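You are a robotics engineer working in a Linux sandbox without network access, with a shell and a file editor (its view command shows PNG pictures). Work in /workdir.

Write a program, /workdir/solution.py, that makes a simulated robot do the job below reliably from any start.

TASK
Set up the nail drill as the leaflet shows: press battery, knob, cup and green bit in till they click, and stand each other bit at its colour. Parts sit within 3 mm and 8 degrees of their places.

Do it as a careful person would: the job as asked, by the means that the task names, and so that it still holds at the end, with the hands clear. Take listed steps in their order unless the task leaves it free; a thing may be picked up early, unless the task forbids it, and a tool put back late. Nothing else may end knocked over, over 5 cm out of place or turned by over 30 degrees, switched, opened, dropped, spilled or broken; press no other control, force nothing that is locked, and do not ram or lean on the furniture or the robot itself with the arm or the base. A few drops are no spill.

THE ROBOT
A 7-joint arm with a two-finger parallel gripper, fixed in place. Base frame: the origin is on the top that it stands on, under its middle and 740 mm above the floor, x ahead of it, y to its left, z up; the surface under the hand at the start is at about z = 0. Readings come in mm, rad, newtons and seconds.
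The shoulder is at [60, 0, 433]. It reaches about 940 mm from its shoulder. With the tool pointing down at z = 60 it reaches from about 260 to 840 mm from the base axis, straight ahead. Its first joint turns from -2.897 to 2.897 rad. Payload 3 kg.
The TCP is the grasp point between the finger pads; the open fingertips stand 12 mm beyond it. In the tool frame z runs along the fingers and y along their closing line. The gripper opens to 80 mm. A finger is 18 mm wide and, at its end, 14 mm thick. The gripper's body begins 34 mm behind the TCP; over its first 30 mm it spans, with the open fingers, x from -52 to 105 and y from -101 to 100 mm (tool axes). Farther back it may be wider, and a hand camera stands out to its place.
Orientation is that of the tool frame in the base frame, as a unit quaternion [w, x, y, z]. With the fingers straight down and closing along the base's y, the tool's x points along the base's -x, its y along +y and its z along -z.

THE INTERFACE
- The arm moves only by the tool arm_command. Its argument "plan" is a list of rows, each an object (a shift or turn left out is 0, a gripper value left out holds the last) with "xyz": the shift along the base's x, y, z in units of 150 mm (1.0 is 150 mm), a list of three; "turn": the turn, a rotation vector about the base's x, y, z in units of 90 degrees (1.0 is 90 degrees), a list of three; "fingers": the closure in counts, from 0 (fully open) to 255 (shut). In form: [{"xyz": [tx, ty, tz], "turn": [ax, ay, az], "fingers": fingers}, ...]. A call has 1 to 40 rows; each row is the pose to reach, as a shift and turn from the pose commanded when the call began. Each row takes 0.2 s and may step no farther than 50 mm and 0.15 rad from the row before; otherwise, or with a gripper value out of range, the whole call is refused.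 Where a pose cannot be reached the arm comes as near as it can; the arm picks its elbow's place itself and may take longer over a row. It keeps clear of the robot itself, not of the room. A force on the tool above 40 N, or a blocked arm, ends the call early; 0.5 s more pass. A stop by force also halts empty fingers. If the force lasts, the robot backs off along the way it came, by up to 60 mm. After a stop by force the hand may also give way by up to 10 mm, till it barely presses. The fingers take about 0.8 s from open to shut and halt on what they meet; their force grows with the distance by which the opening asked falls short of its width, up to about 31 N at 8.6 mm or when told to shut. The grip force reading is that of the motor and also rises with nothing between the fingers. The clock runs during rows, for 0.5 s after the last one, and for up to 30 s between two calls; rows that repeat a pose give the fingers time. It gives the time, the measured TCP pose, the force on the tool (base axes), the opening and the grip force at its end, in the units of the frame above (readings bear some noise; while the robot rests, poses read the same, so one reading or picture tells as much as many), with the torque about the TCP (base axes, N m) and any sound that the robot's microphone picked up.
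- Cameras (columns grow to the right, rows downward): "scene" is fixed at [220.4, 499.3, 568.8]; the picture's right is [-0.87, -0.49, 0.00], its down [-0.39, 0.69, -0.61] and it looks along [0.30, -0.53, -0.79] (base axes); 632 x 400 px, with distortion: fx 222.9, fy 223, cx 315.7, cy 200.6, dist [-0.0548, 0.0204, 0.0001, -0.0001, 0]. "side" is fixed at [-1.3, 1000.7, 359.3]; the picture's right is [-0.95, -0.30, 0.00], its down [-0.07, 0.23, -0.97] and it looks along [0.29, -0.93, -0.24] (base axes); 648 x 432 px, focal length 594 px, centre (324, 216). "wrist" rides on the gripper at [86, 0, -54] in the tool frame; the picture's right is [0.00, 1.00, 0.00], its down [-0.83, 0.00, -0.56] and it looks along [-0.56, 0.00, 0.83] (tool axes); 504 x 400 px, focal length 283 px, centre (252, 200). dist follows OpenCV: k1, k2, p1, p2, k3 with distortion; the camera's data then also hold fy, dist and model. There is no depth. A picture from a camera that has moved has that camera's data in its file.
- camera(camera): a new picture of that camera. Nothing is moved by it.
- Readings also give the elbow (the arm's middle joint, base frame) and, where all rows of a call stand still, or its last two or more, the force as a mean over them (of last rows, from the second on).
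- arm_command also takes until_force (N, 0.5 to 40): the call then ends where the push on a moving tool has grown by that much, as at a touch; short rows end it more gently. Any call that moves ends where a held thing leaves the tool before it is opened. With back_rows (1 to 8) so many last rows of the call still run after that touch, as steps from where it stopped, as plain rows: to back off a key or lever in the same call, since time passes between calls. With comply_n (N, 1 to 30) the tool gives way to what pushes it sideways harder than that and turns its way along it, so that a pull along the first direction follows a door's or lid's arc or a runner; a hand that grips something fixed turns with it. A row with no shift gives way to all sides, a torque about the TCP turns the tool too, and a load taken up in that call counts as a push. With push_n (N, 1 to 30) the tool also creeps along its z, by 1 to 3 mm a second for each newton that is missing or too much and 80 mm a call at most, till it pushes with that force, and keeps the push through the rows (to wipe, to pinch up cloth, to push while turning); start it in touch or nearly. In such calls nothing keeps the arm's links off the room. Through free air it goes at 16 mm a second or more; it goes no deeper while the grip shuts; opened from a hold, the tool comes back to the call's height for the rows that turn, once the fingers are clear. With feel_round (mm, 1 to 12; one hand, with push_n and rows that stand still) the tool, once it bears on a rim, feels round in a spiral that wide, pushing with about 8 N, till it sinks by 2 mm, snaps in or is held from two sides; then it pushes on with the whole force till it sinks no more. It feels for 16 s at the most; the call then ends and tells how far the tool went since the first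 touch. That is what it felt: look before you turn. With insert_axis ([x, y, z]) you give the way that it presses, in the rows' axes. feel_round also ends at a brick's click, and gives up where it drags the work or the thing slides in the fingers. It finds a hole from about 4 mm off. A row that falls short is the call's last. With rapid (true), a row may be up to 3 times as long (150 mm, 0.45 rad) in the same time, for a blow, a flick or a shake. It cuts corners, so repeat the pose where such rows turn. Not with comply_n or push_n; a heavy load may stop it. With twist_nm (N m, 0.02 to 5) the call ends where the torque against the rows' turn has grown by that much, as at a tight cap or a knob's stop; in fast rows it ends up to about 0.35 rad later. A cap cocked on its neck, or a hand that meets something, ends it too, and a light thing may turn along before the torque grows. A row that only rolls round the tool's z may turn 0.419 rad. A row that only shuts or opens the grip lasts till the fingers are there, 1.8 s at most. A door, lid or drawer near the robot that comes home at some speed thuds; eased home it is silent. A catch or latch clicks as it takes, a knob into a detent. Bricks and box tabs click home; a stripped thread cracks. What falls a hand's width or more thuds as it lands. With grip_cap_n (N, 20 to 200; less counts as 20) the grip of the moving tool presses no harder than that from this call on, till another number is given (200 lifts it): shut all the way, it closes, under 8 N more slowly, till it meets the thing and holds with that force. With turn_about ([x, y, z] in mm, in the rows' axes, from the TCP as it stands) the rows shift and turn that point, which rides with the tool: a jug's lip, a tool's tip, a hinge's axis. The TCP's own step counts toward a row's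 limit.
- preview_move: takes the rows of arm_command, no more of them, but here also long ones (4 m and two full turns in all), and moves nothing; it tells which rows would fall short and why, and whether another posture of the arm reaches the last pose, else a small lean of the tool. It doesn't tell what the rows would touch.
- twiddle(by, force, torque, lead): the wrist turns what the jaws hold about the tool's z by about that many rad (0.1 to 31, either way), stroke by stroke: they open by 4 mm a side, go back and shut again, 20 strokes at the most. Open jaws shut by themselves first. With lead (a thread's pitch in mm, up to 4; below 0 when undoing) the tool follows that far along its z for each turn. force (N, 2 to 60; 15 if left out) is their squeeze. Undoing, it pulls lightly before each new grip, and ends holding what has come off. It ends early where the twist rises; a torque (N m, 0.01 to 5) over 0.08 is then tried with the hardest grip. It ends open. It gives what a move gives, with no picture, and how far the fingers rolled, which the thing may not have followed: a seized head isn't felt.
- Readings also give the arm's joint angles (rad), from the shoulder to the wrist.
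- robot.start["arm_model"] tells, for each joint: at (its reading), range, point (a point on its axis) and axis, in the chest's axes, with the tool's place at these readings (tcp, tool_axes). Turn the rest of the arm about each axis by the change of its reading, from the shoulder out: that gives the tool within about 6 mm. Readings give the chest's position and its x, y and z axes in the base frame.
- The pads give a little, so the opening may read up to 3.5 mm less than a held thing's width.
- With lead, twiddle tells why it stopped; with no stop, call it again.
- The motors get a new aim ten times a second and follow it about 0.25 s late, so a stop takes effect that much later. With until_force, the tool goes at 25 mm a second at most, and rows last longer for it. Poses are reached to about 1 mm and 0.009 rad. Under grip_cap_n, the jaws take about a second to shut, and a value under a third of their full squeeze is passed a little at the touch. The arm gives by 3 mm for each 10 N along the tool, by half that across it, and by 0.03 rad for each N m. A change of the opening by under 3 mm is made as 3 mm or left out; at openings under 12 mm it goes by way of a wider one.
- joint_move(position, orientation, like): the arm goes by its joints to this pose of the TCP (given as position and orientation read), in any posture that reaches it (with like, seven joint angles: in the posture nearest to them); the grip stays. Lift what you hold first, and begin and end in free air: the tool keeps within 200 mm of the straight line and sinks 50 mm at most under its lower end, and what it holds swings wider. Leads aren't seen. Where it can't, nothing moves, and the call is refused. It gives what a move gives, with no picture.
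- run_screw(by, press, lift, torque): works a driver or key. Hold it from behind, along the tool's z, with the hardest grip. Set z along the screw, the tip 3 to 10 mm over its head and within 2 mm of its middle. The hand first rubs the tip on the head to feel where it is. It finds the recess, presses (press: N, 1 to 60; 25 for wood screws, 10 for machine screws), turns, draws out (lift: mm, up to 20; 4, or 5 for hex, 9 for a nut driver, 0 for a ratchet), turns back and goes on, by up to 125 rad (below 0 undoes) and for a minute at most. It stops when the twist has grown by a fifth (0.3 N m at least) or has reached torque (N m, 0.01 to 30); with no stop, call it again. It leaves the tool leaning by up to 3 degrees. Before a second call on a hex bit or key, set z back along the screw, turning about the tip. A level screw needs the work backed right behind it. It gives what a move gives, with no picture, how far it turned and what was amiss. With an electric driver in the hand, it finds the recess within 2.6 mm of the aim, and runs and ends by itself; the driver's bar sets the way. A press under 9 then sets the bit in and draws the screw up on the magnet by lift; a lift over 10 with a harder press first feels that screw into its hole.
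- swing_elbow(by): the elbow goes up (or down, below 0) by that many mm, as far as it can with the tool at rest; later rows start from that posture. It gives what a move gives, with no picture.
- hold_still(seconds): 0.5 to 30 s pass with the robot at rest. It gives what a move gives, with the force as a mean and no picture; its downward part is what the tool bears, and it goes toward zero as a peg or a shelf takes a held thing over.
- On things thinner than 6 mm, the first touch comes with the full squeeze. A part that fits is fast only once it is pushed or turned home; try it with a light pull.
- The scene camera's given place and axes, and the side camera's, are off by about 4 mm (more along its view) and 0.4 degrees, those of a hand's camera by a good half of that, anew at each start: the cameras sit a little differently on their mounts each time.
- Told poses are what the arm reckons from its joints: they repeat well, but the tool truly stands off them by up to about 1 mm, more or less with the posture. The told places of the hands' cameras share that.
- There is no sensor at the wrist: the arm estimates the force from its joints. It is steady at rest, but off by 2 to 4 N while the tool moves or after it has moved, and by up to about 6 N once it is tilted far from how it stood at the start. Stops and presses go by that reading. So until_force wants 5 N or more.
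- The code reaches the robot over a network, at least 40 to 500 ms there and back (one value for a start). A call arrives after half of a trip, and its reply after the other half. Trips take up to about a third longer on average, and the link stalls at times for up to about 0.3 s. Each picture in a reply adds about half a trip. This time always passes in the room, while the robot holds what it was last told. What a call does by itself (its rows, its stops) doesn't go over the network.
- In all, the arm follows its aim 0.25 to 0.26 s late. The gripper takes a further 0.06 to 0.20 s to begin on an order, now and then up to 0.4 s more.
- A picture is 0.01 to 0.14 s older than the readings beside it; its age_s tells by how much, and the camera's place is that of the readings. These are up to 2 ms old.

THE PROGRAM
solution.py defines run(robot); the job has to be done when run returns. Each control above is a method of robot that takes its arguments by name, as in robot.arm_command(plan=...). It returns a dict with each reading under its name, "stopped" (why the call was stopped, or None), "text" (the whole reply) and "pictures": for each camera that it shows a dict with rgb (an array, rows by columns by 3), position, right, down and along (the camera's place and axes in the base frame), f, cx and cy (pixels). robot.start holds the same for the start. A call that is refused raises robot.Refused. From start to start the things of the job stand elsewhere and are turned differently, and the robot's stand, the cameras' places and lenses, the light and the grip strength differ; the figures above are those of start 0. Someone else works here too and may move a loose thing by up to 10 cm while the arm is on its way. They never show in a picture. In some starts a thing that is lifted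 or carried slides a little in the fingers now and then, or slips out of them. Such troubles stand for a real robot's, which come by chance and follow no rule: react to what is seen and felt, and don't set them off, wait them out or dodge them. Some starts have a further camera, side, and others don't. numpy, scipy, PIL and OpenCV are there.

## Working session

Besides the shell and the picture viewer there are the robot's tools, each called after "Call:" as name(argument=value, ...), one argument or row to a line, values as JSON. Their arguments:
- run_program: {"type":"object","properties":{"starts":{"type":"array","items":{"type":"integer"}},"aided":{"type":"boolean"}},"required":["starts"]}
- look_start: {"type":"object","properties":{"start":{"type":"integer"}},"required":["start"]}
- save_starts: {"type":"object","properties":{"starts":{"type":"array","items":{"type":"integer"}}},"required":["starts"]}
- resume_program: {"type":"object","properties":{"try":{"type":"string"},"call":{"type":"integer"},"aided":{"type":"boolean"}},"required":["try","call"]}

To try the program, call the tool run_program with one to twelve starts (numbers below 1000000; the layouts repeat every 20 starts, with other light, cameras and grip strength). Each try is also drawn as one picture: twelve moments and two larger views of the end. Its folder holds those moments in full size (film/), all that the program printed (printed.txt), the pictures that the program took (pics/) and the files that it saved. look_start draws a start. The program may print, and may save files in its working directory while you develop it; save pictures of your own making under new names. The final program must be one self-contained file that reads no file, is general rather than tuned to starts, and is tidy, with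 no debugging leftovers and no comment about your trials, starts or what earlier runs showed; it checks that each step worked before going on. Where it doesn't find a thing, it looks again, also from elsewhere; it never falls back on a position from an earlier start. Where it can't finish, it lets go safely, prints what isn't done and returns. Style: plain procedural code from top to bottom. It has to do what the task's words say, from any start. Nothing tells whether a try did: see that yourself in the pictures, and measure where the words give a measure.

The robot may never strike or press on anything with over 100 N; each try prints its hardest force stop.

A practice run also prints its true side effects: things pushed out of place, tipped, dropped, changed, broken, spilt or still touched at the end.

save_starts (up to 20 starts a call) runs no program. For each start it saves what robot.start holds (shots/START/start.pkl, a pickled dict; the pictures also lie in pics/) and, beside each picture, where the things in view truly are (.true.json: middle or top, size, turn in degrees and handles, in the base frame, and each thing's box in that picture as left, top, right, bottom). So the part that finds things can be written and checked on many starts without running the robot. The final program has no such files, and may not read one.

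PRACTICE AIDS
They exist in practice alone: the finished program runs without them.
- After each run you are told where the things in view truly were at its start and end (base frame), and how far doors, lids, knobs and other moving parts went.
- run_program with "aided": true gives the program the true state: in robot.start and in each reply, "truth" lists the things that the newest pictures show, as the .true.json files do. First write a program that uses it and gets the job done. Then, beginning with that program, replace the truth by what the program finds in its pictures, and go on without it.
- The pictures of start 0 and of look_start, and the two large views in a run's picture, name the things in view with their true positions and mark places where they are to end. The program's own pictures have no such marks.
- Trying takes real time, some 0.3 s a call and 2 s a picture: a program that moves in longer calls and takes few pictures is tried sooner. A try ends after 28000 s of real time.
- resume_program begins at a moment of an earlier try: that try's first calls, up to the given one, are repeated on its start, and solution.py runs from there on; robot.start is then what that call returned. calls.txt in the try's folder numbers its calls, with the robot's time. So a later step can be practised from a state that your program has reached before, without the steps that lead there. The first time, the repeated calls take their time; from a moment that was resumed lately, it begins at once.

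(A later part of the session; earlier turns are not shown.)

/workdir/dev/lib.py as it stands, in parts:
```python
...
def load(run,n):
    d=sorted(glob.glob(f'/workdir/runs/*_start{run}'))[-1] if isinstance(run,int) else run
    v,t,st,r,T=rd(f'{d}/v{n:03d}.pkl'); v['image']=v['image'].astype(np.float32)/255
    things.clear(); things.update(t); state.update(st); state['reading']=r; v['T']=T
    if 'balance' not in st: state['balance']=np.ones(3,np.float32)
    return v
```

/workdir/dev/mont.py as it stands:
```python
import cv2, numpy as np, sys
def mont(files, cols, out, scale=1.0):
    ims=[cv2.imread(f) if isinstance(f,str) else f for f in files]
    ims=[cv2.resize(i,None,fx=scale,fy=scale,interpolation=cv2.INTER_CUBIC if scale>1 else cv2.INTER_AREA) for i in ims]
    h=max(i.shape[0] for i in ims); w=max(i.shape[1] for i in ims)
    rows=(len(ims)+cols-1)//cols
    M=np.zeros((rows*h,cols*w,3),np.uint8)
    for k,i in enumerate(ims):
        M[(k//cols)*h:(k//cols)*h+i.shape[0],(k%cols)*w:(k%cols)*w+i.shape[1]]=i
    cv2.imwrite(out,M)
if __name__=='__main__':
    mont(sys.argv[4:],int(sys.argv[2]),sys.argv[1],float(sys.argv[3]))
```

```bash
cd /workdir && cat src/f_find.py src/g_look.py
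```

```text
# ---------------------------------------------------------------- finding things in pictures

CELL = 4.0
PLAN_X, PLAN_Y = np.arange(-500, 1000, CELL), np.arange(-900, 1000, CELL)


def around(length, width):
    points = grid(np.linspace(-1, 1, 5), np.linspace(-1, 1, 7))
    return points[abs(points).max(1) == 1] * (length / 2, width / 2)


# What tells the large things from above: the height of their origin, then (colour, height, places, weight).
BOARD_MARKS = 20, [('wood', 20, around(152, 222), 1), ('wood', 20, around(80, 110), 0.5), ('mat', 0, around(200, 270), 1)]
MARKS = {
    'leaflet': (0, [('mat', 0, grid([-14], np.linspace(-200, 200, 11)), 1), ('mat', 0, grid([0], [-228, 228]), 1.5)]
                + [('white', z, grid([z * 0.577], np.linspace(-200, 200, 9)), 1) for z in (12, 80, 160)]),
    'dock': (40, [('white', 40, around(150, 96), 0.4), ('mat', 0, around(220, 160), 0.3), ('pink', 40, [(56, 22)], 4)]
             + [(colour, 40, [at], 4) for colour, at in RINGS.items()]),
    'first board': BOARD_MARKS,
    'second board': BOARD_MARKS}


def balance_colours(views):
    """Sets the white balance by the pale green mat."""
    logs = np.log(np.vstack([cv2.blur(view['image'], (5, 5))[::4, ::4].reshape(-1, 3) for view in views]) + 0.004)
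    tints = (logs - logs[:, 1:2])[(abs(logs[:, 0] - logs[:, 2]) < 0.25) & (logs[:, 1] > -1.5)]
    green = -tints.sum(1)
    mat = np.median(tints[green > np.percentile(green, 70)], 0)
    for _ in range(8):
        mat = tints[np.linalg.norm(tints - mat, axis=1) < 0.04].mean(0)
    state['balance'] = (np.exp(-mat) * (0.87, 1, 0.93)).astype(np.float32)


def uncovered(view, solids_):
    """A mask of the pixels that show none of these solids."""
    mask = np.ones(view['image'].shape[:2], np.float32)
    for pose, each, _ in solids_:
        corners = apply(pose, each['corners'])
        if (apply(inverse(eye_of(view)), corners)[:, 2] > 10).any():
            cv2.fillConvexPoly(mask, cv2.convexHull(np.clip(project(view, corners), -2e4, 2e4).astype(np.int32)), 0)
    return cv2.erode(mask, np.ones((5, 5)))


def from_above(views, colour, height):
    """A map of a level: from 1 where the views show this colour to -1 where they show another; 0 where unseen."""
    points = grid(PLAN_X, PLAN_Y, [height]).reshape(len(PLAN_X), -1, 3)
    total, count = 0, 0.01
    for view in views:
        pixels = np.clip(project(view, points), -9, 9999)
        seen = in_picture(view, pixels) * sample(uncovered(view, solids(view, *things)), pixels)
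        total, count = total + seen * (2 * sample(picture_likeness(view, colour), pixels) - 1), count + seen
    return (total / count).astype(np.float32)


def mat_edges(views):
    """The edges of as much of the mat as the views show: their outward directions and distances."""
    mat = cv2.erode((from_above(views, 'mat', 0) > 0.6).astype(np.uint8), np.ones((7, 7)))
    _, labels, stats, _ = cv2.connectedComponentsWithStats(mat)
    cells = np.argwhere((mat > 0) & (stats[labels, cv2.CC_STAT_AREA] > 300))
    if len(cells) < 3:
        raise Failed('the mat was not found')
    corners = cv2.convexHull((cells * CELL + (PLAN_X[0], PLAN_Y[0])).astype(np.float32))
    edges = ConvexHull(cv2.approxPolyDP(corners, 12, True)[:, 0]).equations
    return edges[:, :2], -edges[:, 2]


def inside_mat(points):
    """How far points lie within the mat's edges."""
    outward, distances = state['mat']
    return (distances - points[..., :2] @ outward.T).min(-1)


def walls_round_mat():
    """Walls along the mat's edges, but for those beside the robot."""
    return [block((np.r_[outward * (distance + 505), 0], frame(Z, np.r_[outward, 0])), (1000, 4000, 4000))
            for outward, distance in zip(*state['mat']) if distance - outward @ SHOULDER[:2] > 300]


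def merit(rows):
    """How strongly pictures speak for a pose: borne out outline counts for it, the rest against it."""
    return (support(rows) - 0.22).sum()


def is_there(rows):
    return len(rows) > 12 and support(rows).mean() > 0.3


def search_large(name, views):
    """The likeliest pose of the leaflet, the dock or a board."""
    height, marks = MARKS[name]
    maps = [cv2.GaussianBlur(cv2.dilate(from_above(views, colour, z), np.ones((3 if len(places) == 1 else 1,) * 2)),
                             (0, 0), 0.7) for colour, z, places, _ in marks]
    cells = grid(PLAN_X, PLAN_Y, [10])
    taken = inside_mat(cells) < 45
    for other in list(MARKS)[:list(MARKS).index(name)]:
        taken |= distance_to(blocks_of(other, things[other])[0], cells) < 45
    best = -np.inf, None
    for yaw in np.arange(0, 2 * np.pi, 0.06):
        score = -1000 * taken.reshape(maps[0].shape).astype(np.float32)
        for level, (_, _, places, weight) in zip(maps, marks):
            for shift in np.rint(np.asarray(places) @ turn(Z * yaw)[:2, :2].T / CELL).astype(int):
                score += weight * np.roll(level, -shift, (0, 1))
        if score.max() > best[0]:
            i, j = np.unravel_index(score.argmax(), score.shape)
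            best = score.max(), upright(PLAN_X[i], PLAN_Y[j], height, yaw)
    return fit(name, best[1], views, (10, 10, 0.3, 0.01, 0.01, 4), (10, 8, 6, 4, 2, 2))[0]


def spots(name, views, count):
    """Places where the views agree on a patch of the part's colour and size."""
    main = SHAPES[name][0]
    responses, points = [], []
    for view in views:
        others = solids(view, name)
        alike = [solid for solid in others if solid[1]['colour'] == main['colour'] and solid[1] is not PLATE]
        alike += [(things['leaflet'], SHAPES['leaflet'][0], 0)] * ('leaflet' in things) + others[:2 * len(FINGER)]
        like = picture_likeness(view, main['colour']) * uncovered(view, alike)
        size = view['focal'] * np.sort(np.ptp(main['corners'], axis=0))[1] / eye_of(view)[0][2]
        response = cv2.GaussianBlur(like, (0, 0), 0.3 * size) - cv2.GaussianBlur(like, (0, 0), size)
        responses.append(response)
        peaks = np.argwhere((response == cv2.dilate(response, np.ones((int(size) | 1,) * 2))) & (response > 0.08))
        for peak in peaks[np.argsort(-response[tuple(peaks.T)])[:25]]:
            eye, ray = eye_of(view)[0], rays(view, peak[::-1])
            if ray[2] < -0.3:
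                points.append(eye + np.outer((np.arange(4, 90, 3.0) - eye[2]) / ray[2], ray))
    if not points:
        return []
    points = np.vstack(points)
    points = points[inside_mat(points) > -30]
    total, seen_by = np.zeros(len(points)), np.zeros(len(points))
    for view, response in zip(views, responses if len(points) else []):
        pixels = np.clip(project(view, points), -9, 9999)
        seen = in_picture(view, pixels) & ~hidden(view, points, solids(view, name))
        total, seen_by = total + seen * sample(response, pixels[None])[0], seen_by + seen
    scores = total / (seen_by + 0.7) - 0.0005 * abs(points[:, 2] - 35)
    found = []
    while len(found) < count and len(points) and scores.max() > 0.04:
        found.append(points[scores.argmax()])
        scores[np.linalg.norm((points - found[-1]) * (1, 1, 0.4), axis=1) < main['radius'] * 1.2] = 0
    return found


def attitudes(name):
    """The ways that a part may stand or lie."""
    headings = heading(np.arange(12) * np.pi / 6)
    if name == 'battery':
        return [frame(z, x) for level in headings[:6] for z, x in ((Z, level), (level, Z), (level, np.cross(Z, level)))]
    leaning = [frame(level + Z * rise) for rise in (-0.5, 1) for level in headings[::2]]
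    return [np.eye(3), frame(-Z)] + [frame(level) for level in headings] + leaning


def floating(name, pose):
    """How far a part in this pose would float over what bears it: in a board's hole if it can, and out of it."""
    corners, ground = apply(pose, corners_of(name)), 0
    for other in ('dock', 'first board', 'second board'):
        top = things[other][0][2]
        over = distance_to(blocks_of(other, things[other])[0], corners * (1, 1, 0) + Z * top / 2) < -3
        ground = np.maximum(ground, top * over)
    height = (corners[:, 2] - ground).min()
    in_hole = pose[1][2, 2] > 0.95 and 0 < ground.max() < 30
    return np.array([height + PARTS[name]['sunk'] * in_hole, height])


def search_part(name, views, count=4, guesses=()):
    """The poses of a part that the views speak for, the likeliest first, each with its merit."""
    def worth(found):
        return merit(found[1]) / (1 + (abs(floating(name, found[0])).min() / (0.03 * distance)) ** 2)

    main, candidates = SHAPES[name][0], []
    groups = [[(spot - rotation @ main['middle'], rotation) for rotation in attitudes(name)]
              for spot in spots(name, views, count)]
    groups = [[shifted(pose, -Z * floating(name, pose)[0]) for pose in group] for group in groups]
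    for group in [[guess] for guess in guesses] + groups:
        spot = apply(group[0], main['middle'])
        near = [view for view in views if in_picture(view, project(view, spot))]
        if not near:
            continue
        distance = np.mean([np.linalg.norm(eye_of(view)[0] - spot) for view in near])
        coarse = np.clip((1600 + 60 * main['radius']) / distance, 5, 18)
        tried = [fit(name, pose, near, (8, 8, 3, 10, 10, 15), (coarse, 0.6 * coarse)) for pose in group]
        tried = [fit(name, pose, near, (5, 5, 5, 15, 15, 15), (6, 4, 2, 2)) for pose, _ in sorted(tried, key=worth)[-6:]]
        best = max(tried, key=worth)
        if is_there(best[1]) and abs(floating(name, best[0])).min() < 0.04 * distance:
            candidates.append((worth(best) * support(best[1]).mean(), best[0]))
    return sorted(candidates, key=lambda each: -each[0])


# ---------------------------------------------------------------- looking about

def camera_pose(eye, along, down):
    """The tool's pose that has its camera at a place, looking one way."""
    return compose((eye, frame(along, np.cross(down, along))), inverse(CAMERA))


def overview(azimuth, radius=215, height=490, lean=0.33):
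    """A picture from high above the mat, in a list that is empty if the arm cannot get there."""
    outward = heading(np.radians(azimuth))
    eye = SHOULDER * (1, 1, 0) + radius * outward + height * Z
    found = easy_postures(camera_pose(eye, lean * outward - Z, outward))
    return [snapshot()] if len(found) and travel(found[strain(found).argmin()]) else []


def first_survey():
    """Pictures of the whole mat. They also tell the colours' balance and where walls may be."""
    views = [view for azimuth in state['azimuths'] for view in overview(azimuth)]
    if not views:
        raise Failed('the arm could not rise to look about')
    balance_colours(views)
    for farther in ((-55, -90, -125), (85, 120)):
        for azimuth in farther:
            state['mat'] = mat_edges(views)
            if inside_mat(SHOULDER + 430 * heading(np.radians(azimuth))) < 0:
                break
            views += overview(azimuth)
            state['azimuths'].append(azimuth)
    state['mat'] = mat_edges(views)
    state['walls'] = walls_round_mat()
    return views


def survey():
    """Pictures of the whole mat, from other places each time."""
    if not state['walls']:
        return first_survey()
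    return [view for azimuth in sorted(state['azimuths']) for view in
            overview(azimuth + dice.uniform(-12, 12), dice.uniform(190, 290), dice.uniform(440, 500), dice.uniform(0.1, 0.35))]


def views_of(point, distance, count, *but):
    """Pictures of a place from different sides, past all but these things."""
    views, blocks, screens = [], obstacles(), obstacles(*but)
    for _ in range(count):
        choices = []
        for _ in range(250):
            sides, farther = heading(dice.uniform(0, 2 * np.pi, 2)), dice.uniform() ** 2
            along = unit(sides[0] * dice.uniform(0.2, 1) - Z)
            eye = point - along * distance * (1 + farther)
            found = easy_postures(camera_pose(eye, along, sides[1]))
            if len(found) and clearance(np.linspace(point - 25 * along, eye, 20)[None], np.full(20, 6), screens)[0] > 0:
                alike = sum(max(0, 1 - angle_between(along, eye_of(view)[1][:, 2]) / 50) for view in views)
                costs = strain(found) + 0.1 * ((found - joints()) ** 2).sum(1) + 6 * alike + 4 * farther
                choices.append((costs.min(), found[costs.argmin()]))
        for _, posture in sorted(choices, key=lambda each: each[0]):
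            if spare_room(posture[None], blocks)[0] > 20 and travel(posture):
                views.append(snapshot())
                break
    if not views:
        raise Failed('the camera could not get near')
    return views


def is_gone(name, views):
    """Whether views show that a thing is no longer where it was."""
    rows = fit(name, things[name], views, (2, 2, 0.3, 1, 1, 1), (5, 3, 2))[1]
    return len(rows) > 25 and support(rows).mean() < 0.15


def lose(name):
    things.pop(name)
    state['lost'] = True
    raise Failed(f'the {name} is not where it was')


def look():
    """A picture that has to agree with what is known of the things in it."""
    view = snapshot()
    for name in things:
        if state['alarms'].count(name) < 3 and is_gone(name, [view]):
            state['alarms'].append(name)
            lose(name)
    return view


def refine(name, views):
    """Improves the pose of a thing that rests at a known height."""
    leeway, pivot = (2, 2, 0.3, 2, 2, 2), None
    if name in MARKS:
        leeway = 4, 4, 0.2, 0.01, 0.01, 2
    elif name in state['seated']:
        leeway, pivot = (0.4, 0.4, 0.3, 1.5, 1.5, 1), np.zeros(3)
    pose, rows = fit(name, things[name], views, leeway, pivot=pivot)
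    if len(rows) < 12 or support(rows).mean() < 0.2:
        lose(name)
    things[name] = pose


def settled(name, pose, views):
    """A part's pose put at the very height where it rests."""
    heights = floating(name, pose)
    height = heights[abs(heights).argmin()]
    if abs(height) > 4:
        return pose
    if pose[1][2, 2] < 0.985:
        return fit(name, shifted(pose, -Z * height), views, (2, 2, 0.3, 3, 3, 3))[0]
    middle, rotation = SHAPES[name][0]['middle'], frame(Z, pose[1][:, 0])
    pose = apply(pose, middle) - middle, rotation
    heights = floating(name, pose)
    lean = 2 if name in RINGS else 0.3
    return fit(name, shifted(pose, -Z * heights[abs(heights).argmin()]), views, (2, 2, 0.2, lean, lean, 3))[0]


def inspect(name, guess):
    """Looks closely at where a part seems to be; true if it is found there or near by."""
    for _ in range(2):
        things[name] = guess
        views = views_of(middle_of(name, guess), 130 + 0.6 * size_of(name)[2], 2, name)
        found = search_part(name, views, 2, [guess])
        if found and found[0][0] > 18:
            things[name] = settled(name, found[0][1], views)
            if not any(is_gone(name, [view]) for view in views):
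                return True
        found = search_part(name, views[-1:], 2)
        if not found or found[0][0] < 12:
            break
        guess = found[0][1]
    del things[name]
    return False


def measure_dock():
    """Measures the dock from near by. The first time, this also tells how the camera sits on the hand."""
    views = views_of(things['dock'][0], 190, 2 if state['calibrated'] else 6, 'dock', *state['seated'])
    if not state['calibrated']:
        calibrate(views)
    refine('dock', views)
    if any(is_gone('dock', [view]) for view in views):
        lose('dock')
    state['calibrated'] = True
    return views


def take_stock():
    """Finds all things whose places are not known, or no longer right."""
    views = survey()
    for name in [name for name in things if is_gone(name, views)]:
        del things[name]
    moved = [name for name in MARKS if name not in things]
    for name in moved:
        things[name] = search_large(name, views)
    if 'dock' in moved:
        for name in state['seated']:
            things[name] = seat_of(name)
    state['seated'] = [name for name in state['seated'] if name in things]
    guesses = {}
    for name in ('handpiece', 'cup', 'battery', 'knob', 'green', 'red', 'blue', 'yellow', 'black'):
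        if name not in things and name != state['held']:
            guesses[name] = [pose for _, pose in search_part(name, views)]
            things.update({name: pose for pose in guesses[name][:1]})
    try:
        if 'dock' in moved:
            measure_dock()
            for name in state['seated']:
                things[name] = seat_of(name)
        for name in set(moved) - {'dock'}:
            things[name] = fit(name, things[name], views, (5, 5, 0.2, 0.01, 0.01, 2))[0]
        for name in list(guesses):
            any(inspect(name, guess) for guess in guesses[name][:3])
            del guesses[name]
    finally:
        for name in guesses:
            things.pop(name, None)
    state['lost'] = False
```

```bash
cd /workdir && cat src/h_plan.py src/i_job.py; cat dev/lib.py dev/build.sh dev/x_debug.py
```

```text
# ---------------------------------------------------------------- choosing grasps

PAD = 4 * Z
STAND_OFF = 60
HOVER = 22


def holds(name):
    """The ways to hold a part (its pose in the tool's frame), each with what speaks against it, the best first."""
    for slant in (0, 15, -15, 30, -30, 45, -45, 60, -60, 75, -75, 90, -90):
        axis = turn(Y * np.radians(slant)) @ -Z
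        for roll in (0, np.pi / 2) if name == 'battery' else (0,):
            rotation = frame(axis, np.cross(Y, axis)) @ turn(Z * roll)
            hold = PAD - axis * PARTS[name]['grip'], rotation
            if apply(hold, corners_of(name))[:, 2].min() > -29:
                yield abs(slant) / 20 + max(-slant, 0) / 20 + roll, hold


def width_in(name, hold):
    return np.ptp(apply(hold, corners_of(name))[:, 1])


def stances(name, pose, hold, opening):
    """The tool's poses that have a part in this hold, raised where the fingers would meet what it lies on."""
    rolls = np.arange(24) * np.pi / 12
    rotation = frame(pose[1][:, 2], Z)
    if name == 'battery':
        rolls, rotation = (0, np.pi), pose[1]
    floor, grip = apply(pose, corners_of(name))[:, 2].min(), apply(pose, Z * PARTS[name]['grip'])
    points, margins = hand_points(opening)
    for roll in rolls:
        stance = compose((pose[0], rotation @ turn(Z * roll)), inverse(hold))
        stance = shifted(stance, Z * max(0, floor + 1.2 - apply(stance, points[margins < 2])[:, 2].min()))
        in_pad = apply(inverse(stance), grip)
        if abs(in_pad[0]) < 6.5 and in_pad[2] < 9.3:
            yield stance


def route(poses, blocks):
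    """A posture for the first pose from which the arm goes straight on through the others: (cost, posture)."""
    found = easy_postures(poses[0])
    if not len(found):
        return np.inf, None
    costs = strain(found) + 0.1 * np.maximum(20 - arm_clearance(found, blocks), 0)
    best = np.inf, None
    for _ in range(3):
        path = [found[costs.argmin()]]
        for pose in poses[1:]:
            path.append(None if path[-1] is None else follow(path[-1], pose))
        if path[-1] is not None and limit_room(np.array(path)).min() > 0.03:
            spare = arm_clearance(np.array(path), blocks).min()
            if spare > 0:
                cost = strain(np.array(path)).max() + 0.1 * max(20 - spare, 0)
                best = min(best, (cost, path[0]), key=lambda each: each[0])
        costs[abs(found - path[0]).max(1) < 0.4] = np.inf
    return best


def best_stance(name, pose, hold, rise, taking):
    """How the hand best takes a part at a pose, or leaves it there: (cost, tool's pose, posture to begin in, opening).

    The empty hand comes or goes along its fingers; the part goes straight up or comes straight down by rise.
    """
    blocks, best = obstacles(name), (np.inf, None, None, None)
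    for play, handicap in ((14, 0), (7, 3)):
        opening = width_in(name, hold) + play
        options = list(stances(name, pose, hold, opening))
        if not options or best[0] < handicap:
            continue
        poses = stacked(options)
        shifts = [-poses[1][:, :, 2] * back for back in (0, 10, 25, 40, STAND_OFF)] + [Z * rise * share for share in (0.3, 0.6, 1)]
        spares = np.min([hand_clearance((poses[0] + shift, poses[1]), opening, blocks) for shift in shifts], 0)
        ranked = []
        for stance, spare in zip(options, spares):
            found = postures(stance) if spare > 0 else []
            if len(found):
                crowding = handicap + 0.4 * max(10 - spare, 0)
                ranked.append((crowding + strain(found).min(), crowding, stance))
        for least, crowding, stance in sorted(ranked, key=lambda each: each[0]):
            if least < best[0] - 0.3:
                cost, posture = route([backed(stance, STAND_OFF), stance, shifted(stance, Z * rise)][::1 if taking else -1], blocks)
                best = min(best, (cost + crowding + state['shyness'] * dice.uniform(), stance, posture, opening),
                           key=lambda each: each[0])
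    return best


def lift_for(name):
    return PARTS[name]['sunk'] + 25


def plan_pick(name, pose, goal):
    """How to take a part from a pose so that it can be left at another, as best_stance gives it; None if no way."""
    best = np.inf, None
    for cost, hold in holds(name):
        if cost < best[0]:
            taking = best_stance(name, pose, hold, lift_for(name), True)
            if cost + taking[0] < best[0]:
                cost += taking[0] + best_stance(name, goal, hold, PARTS[name]['depth'] + HOVER, False)[0]
                best = min(best, (cost, taking), key=lambda each: each[0])
    return best[1]


def free_places(name, count):
    """Poses for a part to rest in on the open mat."""
    spots_ = SHOULDER * (1, 1, 0) + heading(dice.uniform(-2, 2, 600)) * dice.uniform(280, 520, (600, 1))
    room = np.min([distance_to(each, spots_ + 20 * Z) for each in obstacles(name) if each is not TABLE], 0)
    room = np.minimum(room, inside_mat(spots_) - 30)
    order = np.argsort(0.1 * np.linalg.norm(spots_ - tool()[0], axis=1) - np.minimum(room, 130))
    for index, spot in enumerate(spots_[order[:count]]):
        level = heading(dice.uniform(0, 2 * np.pi, 1))[0]
        rotation = frame(Z, level) if name in ('battery', 'knob') and index % 2 == 0 else frame(level, np.cross(Z, level))
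        pose = spot - rotation @ SHAPES[name][0]['middle'], rotation
        yield shifted(pose, -Z * apply(pose, corners_of(name))[:, 2].min())


# ---------------------------------------------------------------- taking and placing

def go_to(posture):
    if posture is None or not travel(posture):
        raise Failed('the arm found no way')


def measure_hold(view):
    """Finds how the held part sits in the fingers now."""
    name, hand = state['held'], tool()
    pivot, tried = apply(inverse(state['hold']), PAD), []
    for slide in (0, -4, 4, -9, 9):
        for swivel in (0, -0.2, 0.2, -0.45, 0.45):
            rotation = turn(Y * swivel) @ state['hold'][1]
            start = compose(hand, (PAD - rotation @ (pivot + Z * slide), rotation))
            pose, rows = fit(name, start, [view], (1, 0.4, 1.5, 1.5, 2.5, 1), axes=hand[1], pivot=pivot)
            tried.append((merit(rows) * (0.85 if tried else 1), pose, rows))
    _, pose, rows = max(tried, key=lambda each: each[0])
    if len(rows) < 12 or support(rows).mean() < 0.2:
        raise Failed(f'the {name} is not seen in the fingers')
    state['hold'] = compose(inverse(hand), pose)


def pick(name, plan):
    """Takes a part and lifts it clear."""
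    _, grasp, posture, opening = plan
    set_fingers(opening)
    go_to(posture)
    start, grip = state['aim'], Z * PARTS[name]['grip']
    try:
        for distance in (25, 0, 0):
            before = apply(things[name], grip)
            refine(name, [look()])
            grasp = shifted(grasp, (apply(things[name], grip) - before) * (1, 1, 0))
            feel_to(backed(grasp, distance))
        set_fingers(0)
        position, rotation = compose(inverse(tool()), things[name])
        width = width_in(name, (position, rotation))
        if not 0.5 * width < gap() < width + 3:
            lose(name)
    except Failed:
        set_fingers(opening)
        glide(start, 5, until_force=10)
        raise
    squared = frame(rotation[:, 2] * (1, 0, 1), rotation[:, 0])
    state['held'], state['hold'] = name, ((position + rotation @ grip) * (1, 0, 1) - squared @ grip, squared)
    del things[name]
    feel_to(shifted(state['aim'], Z * lift_for(name)), 4, 12)
    measure_hold(look())


def let_go(opening):
    """Eases off, opens the fingers and draws them back."""
    name = state['held']
    glide(shifted(state['aim'], Z * (tool()[0] - state['aim'][0])[2]), 2)
    things[name], state['held'] = compose(tool(), state['hold']), None
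    set_fingers(opening)
    glide(backed(state['aim'], STAND_OFF), 6, until_force=12)


def over_seat(name, height):
    """The tool's pose that has the held part this high over its seat, turned as little as can be."""
    seat = seat_of(name)
    rotation = state['aim'][1] @ state['hold'][1]
    if name == 'battery':
        rotation = frame(Z, seat[1][:, 0] * (seat[1][:, 0] @ rotation[:, 0]))
    return compose((apply(seat, Z * height), frame(seat[1][:, 2], rotation[:, 0])), inverse(state['hold']))


def push_in(name):
    """Lowers the held part into its seat and presses it home; false if it lands beside the way in."""
    part, goal, axis = PARTS[name], over_seat(name, 0), seat_of(name)[1][:, 2]
    idle, state['heard'] = np.array(state['reading']['force']), ''
    glide(shifted(goal, -axis), 1.5, until_force=6)
    for _ in range(part['depth'] + 25):
        push, left = (state['reading']['force'] - idle) @ axis, (tool()[0] - goal[0]) @ axis
        if left > part['depth'] - 3 and push > 8:
            return False
        if part['clicks'] and ('snap' in state['heard'] or 'click' in state['heard']):
            return True
        if not part['clicks'] and push > (5 if left < 3 else 12):
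            return True
        if push > 33 or left < -8:
            break
        glide(shifted(state['aim'], -axis), 1)
    raise Failed(f'the {name} would not go home')


def check_seated(name, views):
    """Makes sure that a part sits in its place."""
    seat = seat_of(name)
    pose, rows = fit(name, seat, views, (0.5, 0.5, 4, 2, 2, 2), pivot=np.zeros(3))
    if len(rows) < 12 or support(rows).mean() < 0.2:
        raise Failed(f'the {name} is not seen in its place')
    if np.linalg.norm(pose[0] - seat[0]) > 3 or angle_between(pose[1][:, 2], seat[1][:, 2]) > 8:
        raise Failed(f'the {name} does not sit right')
    return seat[0], pose[1]


def place(name):
    """Brings the held part to its seat, puts it in and lets go of it."""
    depth = PARTS[name]['depth']
    _, _, posture, opening = best_stance(name, seat_of(name), state['hold'], depth + HOVER, False)
    go_to(posture)
    try:
        for height in (12, 4, 3):
            view = look()
            refine(base_of(name), [view])
            measure_hold(view)
            feel_to(over_seat(name, depth + height), 3)
        for attempt in range(4):
            if push_in(name):
                break
            glide(shifted(state['aim'], Z * 1.5))
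            view = look()
            refine(base_of(name), [view])
            measure_hold(view)
            tip = compose(tool(), state['hold'])[0]
            sight = tip - eye_of(view)[0]
            error = sight * (seat_of(name)[0][2] + depth - tip[2]) / sight[2] + dice.normal(0, 0.3 * attempt, 3) * (1, 1, 0)
            state['hold'] = shifted(state['hold'], error @ tool()[1])
            glide(shifted(state['aim'], Z * 5), 3)
            feel_to(over_seat(name, depth + 2), 2)
        else:
            raise Failed(f'the {name} did not find its way in')
        if not PARTS[name]['clicks']:
            check_seated(name, [look()])
    except Failed:
        if state['held']:
            glide(shifted(state['aim'], Z * (depth + 10)), 3, until_force=15)
        raise
    let_go(opening)
    try:
        things[name] = check_seated(name, [snapshot()])
    except Failed:
        lose(name)
    state['seated'].append(name)


def put_down(name, places):
    """Lays the held part on the mat, in the first of these poses that the hand can bring it to."""
    for pose in places:
        _, stance, posture, opening = best_stance(name, pose, state['hold'], 40, False)
        if posture is not None and travel(posture):
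            glide(shifted(stance, -Z * 8), 2, until_force=6)
            let_go(opening)
            inspect(name, things[name])
            return
    raise Failed(f'there was no place to put the {name} down')


def install(name):
    """One try at getting a part from wherever it is into its place."""
    if state['lost'] or (name not in things and name != state['held']):
        take_stock()
    if base_of(name) not in things or (name not in things and name != state['held']):
        raise Failed(f'the {name} or its place was not found')
    if not state['held']:
        plan = plan_pick(name, things[name], seat_of(name))
        if plan is None:
            for pose in free_places(name, 16):
                plan = plan_pick(name, things[name], pose)
                if plan and plan_pick(name, pose, seat_of(name)):
                    pick(name, plan)
                    put_down(name, [pose])
                    break
            plan = name in things and plan_pick(name, things[name], seat_of(name))
        if not plan:
            raise Failed(f'the hand cannot get at the {name}')
        pick(name, plan)
    place(name)


def run(robot):
    state.update(robot=robot, reading=robot.start, heard='', held=None, hold=None, walls=[], azimuths=[50, 15, -20],
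                 mount=upright(0, 0, 0), calibrated=False, lost=True, alarms=[], seated=[], shyness=0)
    state['aim'] = tool()
    glide(shifted(tool(), Z * (430 - tool()[0][2]) - 40 * unit((tool()[0] - SHOULDER) * (1, 1, 0))), 30)
    failures = dict.fromkeys(PARTS, 0)
    while len(state['seated']) < len(PARTS):
        waiting = [name for name in PARTS if name not in state['seated']]
        name = state['held'] or (min(waiting, key=failures.get) if waiting[0] in RINGS else waiting[0])
        if failures[name] >= 5:
            break
        state['shyness'] = failures[name]
        try:
            install(name)
        except (Failed, robot.Refused) as trouble:
            print(f'{name}: {trouble}')
            failures[name] += 1
    if state['held']:
        put_down(state['held'], free_places(state['held'], 30))
    overview(15)
    waiting = [name for name in PARTS if name not in state['seated']]
    print('Not done: ' + ', '.join(waiting) if waiting else 'The nail drill is set up.')
import sys,glob,pickle,os,time; sys.path.insert(0,'/workdir/dev')
from mont import mont
for _f in sorted(glob.glob('/workdir/src/*.py')): exec(compile(open(_f).read(),_f,'exec'))
np.set_printoptions(suppress=True,linewidth=170,precision=2)
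NAMES={44:'black',46:'yellow',47:'red',48:'blue',49:'green'}
def tname(t):
    n=t['name']
    if 'polishing' in n: return NAMES[int(t['size'][2])]
    if 'knob' not in n and 'drill' not in n and 'handpiece' not in n: return None
    for k in ('battery','knob','cup','handpiece','dock','leaflet','board'):
        if k in n: return k
def rdir(s): return sorted(glob.glob(f'/workdir/runs/*_start{s}'))[0]
def truths(r,T=None):
    T={} if T is None else T
    for t in r['truth']:
        n=tname(t)
        if not n: continue
        c=np.array(t['centre'],float); yaw=np.radians(t['yaw'])
        if n=='board': n='first board' if np.arctan2(c[1],c[0])>0.15 else 'second board'
        if n=='leaflet': p=compose(upright(c[0],c[1],0,yaw+np.pi/2),upright(-96.5,0,0))
        elif n in PARTS: p=upright(c[0],c[1],t['foot_top_z'][0],yaw)
        else: p=upright(c[0],c[1],40 if n=='dock' else 20,yaw)
        T[n]=dict(t,pose=p)
    return T
def rd(f): return pickle.load(open(f,'rb'))
STARTS=[100,101,110,114,103,107,109,112,115,116,117,119]
class FakeRobot:
    def camera(self,camera): return self.r
state.update(robot=FakeRobot(),mount=upright(0,0,0),balance=np.ones(3,np.float32),walls=[],held=None,heard='')
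def view_of(f):
    r=rd(f); state['robot'].r=r; state['reading']=r['reading']; v=snapshot(); v['r']=r; v['name']=os.path.basename(f); return v
def quick_balance(views):
    im=np.vstack([v['image'][::4,::4].reshape(-1,3) for v in views])+1e-3; m=(im[:,1]>im[:,0]*1.04)&(im[:,1]>im[:,2])&(im[:,1]>.25)&(im[:,0]>im[:,1]*.6)
    L=np.log(im[m]); state['balance']=(np.exp(-np.median(L-L[:,1:2],0))*(0.87,1,0.93)).astype(np.float32)
def draw(v,items,zoom=3,half=None,at=None):
    im=cv2.cvtColor((np.clip(v['image']*state['balance'],0,1)**0.8*255).astype(np.uint8),cv2.COLOR_RGB2BGR)
    if half:
        c=project(v,at if at is not None else apply(items[0][1],Z*size_of(items[0][0])[2]/2)).round().astype(int); o=c-half
        im=cv2.warpAffine(im,np.float32([[1,0,-o[0]],[0,1,-o[1]]]),(2*half,2*half))
    else: o=np.zeros(2)
    im=cv2.resize(im,None,fx=zoom,fy=zoom,interpolation=cv2.INTER_CUBIC)
    for name,pose in items:
        for colour,P,u,n in outline(name,pose,v,solids(v,name)):
            d,c=nearest_edges(v,colour,u,n,2); s=c*np.exp(-.5*(d/1.2)**2)
            for a,b in zip(u,s):
                x,y=((a-o+.5)*zoom).astype(int); cv2.rectangle(im,(x,y),(x+(zoom>2),y+(zoom>2)),(0,255,0) if b>.3 else (255,0,255),-1)
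    return im
def first_truths(s):
    T={}
    for t in [dict(truth=json.load(open(f'/workdir/shots/{s%20}/pics/000_{c}.true.json'))['things']) for c in ('scene','wrist')]+[rd(f) for f in sorted(glob.glob(rdir(s)+'/*.pkl'),key=lambda f:-rd(f)['reading']['time_s'])]: truths(t,T)
    return T
import json
def world(s):
    t,st=rd(f'/workdir/out/world{s}.pkl'); things.clear(); things.update(t); state.update(st)
def show(ims,cols):
    os.system('rm -f /workdir/out/a.png'); mont(ims,cols,'/workdir/out/a.png')
def load(run,n):
    d=sorted(glob.glob(f'/workdir/runs/*_start{run}'))[-1] if isinstance(run,int) else run
    v,t,st,r,T=rd(f'{d}/v{n:03d}.pkl'); v['image']=v['image'].astype(np.float32)/255
    things.clear(); things.update(t); state.update(st); state['reading']=r; v['T']=T
    if 'balance' not in st: state['balance']=np.ones(3,np.float32)
    return v
#!/bin/bash
cd /workdir
if [ "$1" = final ]; then cat src/*.py > solution.py; else cat src/*.py dev/x_debug.py > solution.py; fi
python -m py_compile solution.py && wc -l solution.py


# ---- development wrapper (not part of the final program)
import pickle,time,traceback
np.set_printoptions(suppress=True,linewidth=170,precision=1)
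LOG=open('log.txt','w'); COUNT=[0]; TRUTH={}
def log(*a): print(f"{state['reading']['time_s']:.0f}s",*a,file=LOG,flush=True)
NAMES={44:'black',46:'yellow',47:'red',48:'blue',49:'green'}
def tname(t):
    n=t['name']
    if 'polishing' in n: return NAMES[int(t['size'][2])]
    if 'knob' not in n and 'drill' not in n and 'handpiece' not in n: return None
    for k in ('battery','knob','cup','handpiece','dock','leaflet','board'):
        if k in n: return k
class Spy:
    def __init__(s,r): s.r=r; s.n=0
    def __getattr__(s,k):
        f=getattr(s.r,k)
        if k in('start','Refused'): return f
        def g(**kw):
            s.n+=1
            try: r=f(**kw)
            except s.r.Refused as e: log('  REFUSED',k,e); raise
            if k=='camera':
                for t in r.get('truth') or []:
                    if tname(t): TRUTH[tname(t)]=t
            elif r['stopped'] or r.get('heard'): log('  ',k,'call',s.n,'stopped:',r['stopped'],'heard:',r.get('heard'),'F',r['force'],'at',r['position'],'gap',r['finger_gap'])
            return r
        return g
_snapshot=snapshot
def snapshot():
    v=_snapshot(); COUNT[0]+=1; v['n']=COUNT[0]
    w=dict(v,image=(v['image']*255+.5).astype(np.uint8))
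    pickle.dump((w,dict(things),{k:x for k,x in state.items() if k not in('robot','reading')},{k:x for k,x in state['reading'].items() if k!='pictures'},dict(TRUTH)),open(f'v{COUNT[0]:03d}.pkl','wb'))
    return v
def err(name,pose):
    t=TRUTH.get(name)
    if not t: return ''
    c=middle_of(name,pose) if name!='dock' else pose[0]-Z*14
    return f"err {c-t['centre']} tilt {angle_between(pose[1][:,2],Z):.0f}:{t['tilt']}"
def hold_text():
    h=state['hold']; n=state['held']
    return f"grip@{apply(h,Z*PARTS[n]['grip'])} tip@{h[0]} slant {np.degrees(np.arctan2(-h[1][0,2],-h[1][2,2])):.1f} side {np.degrees(np.arcsin(h[1][1,2])):.1f} gap {gap()} {err(n,compose(tool(),h))}"
def wrap(name,after=None):
    f=globals()[name]
    def g(*a,**k):
        t=time.process_time()
        try: r=f(*a,**k)
        except Exception as e: log(name,a[0] if a and isinstance(a[0],str) else '','RAISED',repr(e),'v',COUNT[0],'call',state['robot'].n); raise
        log(name,a[0] if a and isinstance(a[0],str) else '',f'v{COUNT[0]} c{state["robot"].n} cpu{time.process_time()-t:.0f}',after(r,*a) if after else '')
        return r
    globals()[name]=g
wrap('inspect',lambda r,n,g:(r,err(n,things[n]) if r else g[0]))
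wrap('take_stock'); wrap('survey',lambda r:state['azimuths']); wrap('measure_dock',lambda r:f"{state['mount'][0]} {err('dock',things['dock'])}")
wrap('refine',lambda r,n,v:f"{things[n][0]} {err(n,things[n])}"); wrap('measure_hold',lambda r,v:hold_text())
wrap('plan_pick',lambda r,n,p,g:r and f"cost {r[0]:.1f} tool z {r[1][1][:,2]} at {r[1][0]} open {r[3]:.0f} q {r[2]}")
wrap('push_in',lambda r,n:f"{r} left {(tool()[0]-over_seat(n,0)[0])} F {state['reading']['force']} {state['heard']}")
wrap('check_seated',lambda r,n,v:err(n,r)); wrap('pick'); wrap('place'); wrap('put_down')
_run=run
def run(robot):
    try: _run(Spy(robot))
    except Exception: traceback.print_exc(file=LOG); print('CRASH',traceback.format_exc()[-600:])
    print('cpu',round(time.process_time()),'pictures',COUNT[0]); LOG.close()
```

View /workdir/start0/pics/000_scene.png

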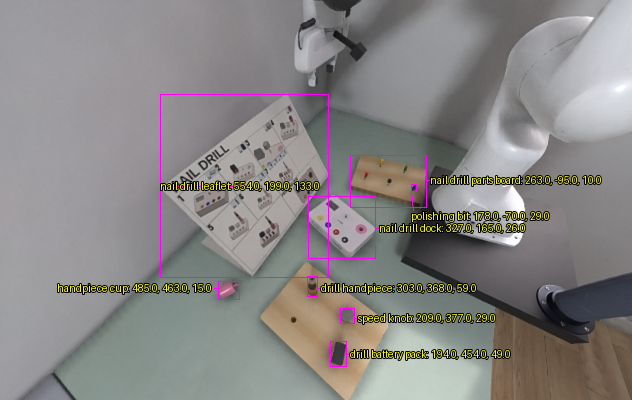

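```bash
cd /workdir && cat dev/v.py dev/t9.py dev/t10.py dev/t8.py dev/t5.py dev/x_probe.py; ls out shots | head -80; ls runs/011_start205 | head -20; tail -30 runs/012_start205/calls.txt
```

```text
exec(open('/workdir/dev/lib.py').read())
run=int(sys.argv[1]); ims=[]; zoom=float(os.environ.get('ZOOM',1))
for n in sys.argv[2:]:
    v=load(run,int(n)); im=draw(v,list({**things,**v['held']}.items()) if not os.environ.get('RAW') else [],zoom); cv2.putText(im,n,(4,16),0,.6,(0,255,255),2); ims.append(im)
show(ims,int(os.environ.get('COLS',3)))
exec(open('/workdir/dev/lib.py').read())
state.update(shyness=0,seated=[])
for s in [int(a) for a in sys.argv[1:]] or STARTS:
    world(s); v=view_of(rdir(s)+'/s0.pkl'); state['walls']=walls_round_mat(); out=[]; T=first_truths(s)
    for n in PARTS:
        if n not in things or np.linalg.norm(middle_of(n,things[n])-T[n]['centre'])>60: things[n]=T[n]['pose']
    for n in PARTS:
        t0=time.time(); p=plan_pick(n,things[n],seat_of(n))
        if p:
            h=compose(inverse(p[1]),things[n]); q=best_stance(n,seat_of(n),h,PARTS[n]['depth']+HOVER,False)
            out.append(f"{n[:4]} b{np.degrees(np.arctan2(-h[1][0,2],-h[1][2,2])):.0f} {p[0]:.1f}+{q[0]:.1f} {time.time()-t0:.0f}s")
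        else: out.append(n+' NONE')
        things[n]=seat_of(n)
    print(s,' | '.join(out),flush=True)
exec(open('/workdir/dev/lib.py').read())
state.update(shyness=0,seated=[])
for a in sys.argv[1:]:
    s,name=a.split(':'); s=int(s)
    world(s); v=view_of(rdir(s)+'/s0.pkl'); state['walls']=walls_round_mat(); T=first_truths(s)
    for n in PARTS:
        if n==name: break
        things[n]=seat_of(n)
    print(a,things[name][0],things[name][1][:,2],'seat',seat_of(name)[0],'low',apply(things[name],corners_of(name))[:,2].min())
    B=obstacles(name); names=['table','plate','pole','ped','l0','l1','l2']+['wall']*len(state['walls'])+[k for k in things if k!=name for _ in blocks_of(k,things[k])]
    for c,h in holds(name):
        o=f"  b{np.degrees(np.arctan2(-h[1][0,2],-h[1][2,2])):.0f}"
        for pose,rise,tk in((things[name],lift_for(name),True),(seat_of(name),PARTS[name]['depth']+HOVER,False)):
            op=width_in(name,h)+7; S=list(stances(name,pose,h,op))
            if not S: o+=' | no stance'; continue
            sp=np.array([np.minimum(hand_clearance(stacked(S),op,[b]),hand_clearance(stacked([backed(x,30) for x in S]),op,[b])) for b in B]); m=sp.min(0); k=m.argmax()
            o+=f" | free {(m>0).sum()}/{len(S)} best {m[k]:.1f} {names[sp[:,k].argmin()]} ik {sum(len(postures(x))>0 for x,y in zip(S,m) if y>0)} cost {best_stance(name,pose,h,rise,tk)[0]:.1f}"
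        if 'no stance | ' not in o and 'free 0' not in o.split('|')[1] or o.split()[0] in('b45','b-75','b60','b90'): print(o)
exec(open('/workdir/dev/lib.py').read())
for s in [int(a) for a in sys.argv[1:]] or STARTS:
    d=rdir(s); V=[view_of(f'{d}/s{k}.pkl') for k in range(5)]; T=first_truths(s)
    things.clear(); state['mount']=upright(0,0,0); t0=time.time(); balance_colours(V)
    state['mat']=mat_edges(V); out=[]
    for n in MARKS: things[n]=search_large(n,V)
    calibrate([view_of(f'{d}/dock{k}.pkl') for k in range(6 if s!=115 else 2)])
    for n in MARKS:
        if n!='dock': things[n]=fit(n,things[n],V,(5,5,.3,.01,.01,2))[0]
    if s==115:
        v=view_of(f'{d}/dock5.pkl'); things['dock']=fit('dock',truths(v['r'])['dock']['pose'],[v],(5,5,.3,.01,.01,2))[0]
    W={}
    for n in ['handpiece','cup','battery','knob','green','red','blue','yellow','black']:
        W[n]=[view_of(f) for f in sorted(glob.glob(f'{d}/{n}[01].pkl'))]
        if not W[n]: continue
        t=truths(W[n][-1]['r']).get(n)
        c=[p for _,p in search_part(n,W[n],3)]
        if not c: out.append(n+' NONE'); continue
        things[n]=c[0]; o=n[:4]
        for p in c:
            cen=apply(p,Z*size_of(n)[2]/2); rows=fit(n,p,W[n],(.1,)*6,(2,))[1]
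            o+=f" {np.linalg.norm(cen-t['centre']):.1f}/{angle_between(p[1][:,2],Z):.0f}:{t['tilt']}/{support(rows).mean():.2f}/{merit(rows):.0f}" if p is c[0] else f" ({support(rows).mean():.2f}/{merit(rows):.0f})"
        out.append(o)
    print(s,round(time.time()-t0),' | '.join(out))
    pickle.dump((dict(things),{k:state[k] for k in('mount','balance','mat')}),open(f'out/world{s}.pkl','wb'))
exec(open('/workdir/dev/lib.py').read())
ims=[]
for s in [int(a) for a in sys.argv[1:]] or STARTS:
    d=rdir(s); V=[view_of(f'{d}/s{k}.pkl') for k in range(5)]; T=first_truths(s)
    things.clear(); state['mount']=upright(0,0,0); t0=time.time(); balance_colours(V)
    state['mat']=mat_edges(V); W=walls_round_mat()
    out=[]
    for n in MARKS:
        p=search_large(n,V)
        if p is None: out.append(n+' NONE'); continue
        things[n]=p; g=min([t['pose'] for k,t in T.items() if k[-4:]==n[-4:]],key=lambda g:np.linalg.norm(g[0]-p[0]),default=p)
        a=np.degrees(turn_between(g[1],p[1])[2]); a=(a+90)%180-90 if 'board' in n else a
        out.append(f"{n[:5]} {np.linalg.norm(g[0]-p[0]):.0f}/{a:.0f}/{support(fit(n,p,V,(.1,)*6,(2,))[1]).mean():.2f}")
    print(s,round(time.time()-t0,1),' '.join(out)); out=[]; t0=time.time()
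    things['dock']=T['dock']['pose']; calibrate([view_of(f'{d}/dock{k}.pkl') for k in range(6 if s!=115 else 2)])
    for n in ['handpiece','cup','battery','knob','green','red','blue','yellow','black']:
        c=[p for _,p in search_part(n,V)]
        if not c: out.append(n+' NONE'); continue
        things[n]=p=c[0]; cen=apply(p,Z*size_of(n)[2]/2); rows=fit(n,p,V,(.1,)*6,(2,))[1]
        out.append(f"{n[:4]} {np.linalg.norm(cen-T[n]['centre']):.0f}/{angle_between(p[1][:,2],Z):.0f}:{T[n]['tilt']}/{support(rows).mean():.2f}/{len(c)}")
    print('   ',round(time.time()-t0,1),' '.join(out))


np.set_printoptions(suppress=True,linewidth=170,precision=1)
def run(robot):
    state.update(robot=robot, reading=robot.start, heard='', held=None, hold=None, walls=[], azimuths=[50, 15, -20],
                 mount=upright(0, 0, 0), calibrated=False, lost=True, alarms=[], seated=[], shyness=0)
    state['aim'] = tool()
    glide(shifted(tool(), Z * (430 - tool()[0][2]) - 40 * unit((tool()[0] - SHOULDER) * (1, 1, 0))), 30)
    views=survey()
    for n in MARKS: things[n]=search_large(n,views)
    for n in ('first board','second board'): state['walls'].append(block(things[n],(170,240,200)))
    set_fingers(25); P,M=hand_points(25); B=[b for b in obstacles() if b is not TABLE]
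    for axis,a in [(Y,0),(Y,20),(Y,35),(Y,45),(Y,55),(Y,65),(Y,78),(Y,-20),(Y,-30),(Y,-40),(Y,-50),(Y,-60),(Y,-75),(X,12),(X,20),(X,30),(X,45),(X,-30),(X,-45)]:
        best=(np.inf,)
        for _ in range(400):
            p=SHOULDER*(1,1,0)+heading(dice.uniform(-1.9,1.9,1))[0]*dice.uniform(300,620)
            R=turn(Z*dice.uniform(-4,4))@frame(-Z,-X)@turn(axis*np.radians(a))
            low=(P@R.T)[:,2]; pose=(p-Z*low.min(),R); W=apply(pose,P)
            if inside_mat(W).min()<0 or hand_clearance(stacked([pose]),25,B)[0]<30: continue
            c,q=route([shifted(pose,Z*25),shifted(pose,-Z*12)],B)
            if q is not None and c<best[0] and arm_clearance(q[None],[TABLE])[0]>35: best=(c,q,pose,P[low.argmin()])
            if best[0]<0.7: break
        if len(best)==1 or not travel(best[1]): print('no',axis,a); continue
        ok=glide(shifted(best[2],-Z*25),2,until_force=6)
        print(axis,a,'down',-tool()[1][2].round(2)*100,'model',round(best[2][0][2],1),best[3],'touch',tool()[0][2],'F',state['reading']['force'],'T',np.array(state['reading']['torque'])@tool()[1]*1000,'' if not ok else 'NO TOUCH')
        glide(shifted(tool(),Z*30))
out:
a.png
a.txt
a36.png
a40.png
b.png
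b.txt
world100.pkl
world101.pkl
world103.pkl
world107.pkl
world109.pkl
world110.pkl
world112.pkl
world114.pkl
world115.pkl
world116.pkl
world117.pkl
world119.pkl

shots:
0
1
10
11
12
13
14
15
16
17
18
19
2
3
4
5
6
7
8
9
calls.txt
film
film.png
log.txt
pics
printed.txt
solution.py
v001.pkl
v002.pkl
v003.pkl
v004.pkl
v005.pkl
v006.pkl
v007.pkl
v008.pkl
v009.pkl
v010.pkl
v011.pkl
v012.pkl
v013.pkl
75 155.1 s joint_move
76 155.9 s joint_move
77 159.9 s arm_command
78 161.3 s arm_command
79 162.5 s joint_move
80 164.6 s joint_move
81 166.8 s joint_move
82 167.8 s joint_move
83 171.3 s arm_command
84 172.7 s arm_command
85 175.0 s joint_move
86 177.1 s joint_move
87 180.5 s arm_command
88 181.8 s arm_command
89 182.9 s joint_move
90 185.3 s joint_move
91 186.2 s joint_move
92 189.8 s arm_command
93 191.2 s arm_command
94 192.9 s joint_move
95 193.8 s joint_move
96 198.0 s arm_command
97 199.3 s arm_command
98 200.9 s joint_move
99 203.5 s joint_move
100 205.8 s joint_move
101 208.0 s joint_move
102 209.0 s joint_move
103 212.5 s arm_command
104 213.6 s arm_command
```

```bash
cd /workdir && python - <<'E'
import json
for s in (0,5):
    d=json.load(open(f'shots/{s}/pics/000_scene.true.json'))
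    print(d.keys())
    for t in d['things']: print(t)
    print()
E
```

```text
dict_keys(['time_s', 'things'])
{'name': 'nail drill dock', 'centre': [327.0, 165.0, 26.0], 'size': [170.0, 110.0, 51.0], 'yaw': 162.0, 'tilt': 0, 'foot_top_z': [0.0, 51.0], 'box': [308, 196, 375, 258]}
{'name': 'drill handpiece', 'centre': [303.0, 368.0, 59.0], 'size': [20.0, 20.0, 110.0], 'yaw': 82.0, 'tilt': 0, 'foot_top_z': [4.0, 114.0], 'box': [307, 276, 317, 296]}
{'name': 'polishing bit', 'centre': [310.0, -129.0, 28.0], 'size': [10.0, 10.0, 46.0], 'yaw': 100.0, 'tilt': 3, 'foot_top_z': [5.0, 51.0]}
{'name': 'polishing bit', 'centre': [178.0, -70.0, 29.0], 'size': [12.0, 12.0, 48.0], 'yaw': 100.0, 'tilt': 0, 'foot_top_z': [5.0, 53.0], 'box': [411, 184, 416, 191]}
{'name': 'polishing bit', 'centre': [334.0, -42.0, 29.0], 'size': [10.0, 10.0, 47.0], 'yaw': 100.0, 'tilt': 3, 'foot_top_z': [5.0, 52.0]}
{'name': 'polishing bit', 'centre': [257.0, -56.0, 27.0], 'size': [13.0, 13.0, 44.0], 'yaw': 100.0, 'tilt': 0, 'foot_top_z': [5.0, 49.0]}
{'name': 'drill battery pack', 'centre': [194.0, 454.0, 49.0], 'size': [35.0, 21.0, 58.0], 'yaw': -78.0, 'tilt': 0, 'foot_top_z': [20.0, 78.0], 'box': [330, 341, 346, 366]}
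{'name': 'speed knob', 'centre': [209.0, 377.0, 29.0], 'size': [30.0, 29.0, 18.0], 'yaw': 82.0, 'tilt': 0, 'foot_top_z': [20.0, 38.0], 'box': [340, 308, 354, 323]}
{'name': 'handpiece cup', 'centre': [485.0, 463.0, 15.0], 'size': [30.0, 30.0, 44.0], 'yaw': 63.0, 'tilt': 90, 'foot_top_z': [0.0, 30.0], 'box': [218, 281, 239, 299]}
{'name': 'polishing bit', 'centre': [226.0, -143.0, 30.0], 'size': [10.0, 10.0, 49.0], 'yaw': 100.0, 'tilt': 0, 'foot_top_z': [5.0, 54.0]}
{'name': 'nail drill leaflet', 'centre': [554.0, 199.0, 133.0], 'size': [420.0, 193.0, 265.0], 'yaw': -90.0, 'tilt': 0, 'foot_top_z': [0.0, 265.0], 'box': [160, 94, 328, 277]}
{'name': 'nail drill parts board', 'centre': [263.0, -95.0, 10.0], 'size': [170.0, 240.0, 20.0], 'yaw': -80.0, 'tilt': 0, 'foot_top_z': [0.0, 20.0], 'box': [350, 155, 426, 207]}

dict_keys(['time_s', 'things'])
{'name': 'nail drill dock', 'centre': [315.0, 203.0, 26.0], 'size': [170.0, 110.0, 51.0], 'yaw': -43.0, 'tilt': 0, 'foot_top_z': [0.0, 51.0], 'box': [333, 207, 395, 293]}
{'name': 'drill handpiece', 'centre': [340.0, 383.0, 59.0], 'size': [20.0, 20.0, 110.0], 'yaw': 90.0, 'tilt': 0, 'foot_top_z': [4.0, 114.0], 'box': [271, 253, 286, 291]}
{'name': 'polishing bit', 'centre': [320.0, -114.0, 28.0], 'size': [10.0, 10.0, 46.0], 'yaw': 95.0, 'tilt': 3, 'foot_top_z': [5.0, 51.0], 'box': [466, 172, 474, 184]}
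{'name': 'polishing bit', 'centre': [194.0, -44.0, 29.0], 'size': [12.0, 12.0, 48.0], 'yaw': 95.0, 'tilt': 0, 'foot_top_z': [5.0, 53.0], 'box': [494, 220, 502, 233]}
{'name': 'polishing bit', 'centre': [352.0, -30.0, 29.0], 'size': [10.0, 10.0, 47.0], 'yaw': 95.0, 'tilt': 3, 'foot_top_z': [5.0, 52.0], 'box': [432, 179, 439, 190]}
{'name': 'polishing bit', 'centre': [273.0, -37.0, 27.0], 'size': [13.0, 13.0, 44.0], 'yaw': 95.0, 'tilt': 0, 'foot_top_z': [5.0, 49.0], 'box': [461, 199, 469, 210]}
{'name': 'drill battery pack', 'centre': [220.0, 453.0, 49.0], 'size': [35.0, 21.0, 58.0], 'yaw': -70.0, 'tilt': 0, 'foot_top_z': [20.0, 78.0], 'box': [263, 339, 292, 379]}
{'name': 'speed knob', 'centre': [245.0, 378.0, 29.0], 'size': [30.0, 29.0, 18.0], 'yaw': 90.0, 'tilt': 0, 'foot_top_z': [20.0, 38.0], 'box': [302, 313, 320, 335]}
{'name': 'handpiece cup', 'centre': [427.0, 398.0, 15.0], 'size': [30.0, 30.0, 44.0], 'yaw': 76.0, 'tilt': 91, 'foot_top_z': [-4.0, 33.0], 'box': [243, 247, 260, 270]}
{'name': 'polishing bit', 'centre': [235.0, -120.0, 30.0], 'size': [10.0, 10.0, 49.0], 'yaw': 95.0, 'tilt': 0, 'foot_top_z': [5.0, 54.0], 'box': [499, 193, 507, 205]}
{'name': 'nail drill parts board', 'centre': [280.0, 418.0, 10.0], 'size': [170.0, 240.0, 20.0], 'yaw': -90.0, 'tilt': 0, 'foot_top_z': [0.0, 20.0], 'box': [206, 251, 363, 405]}
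```

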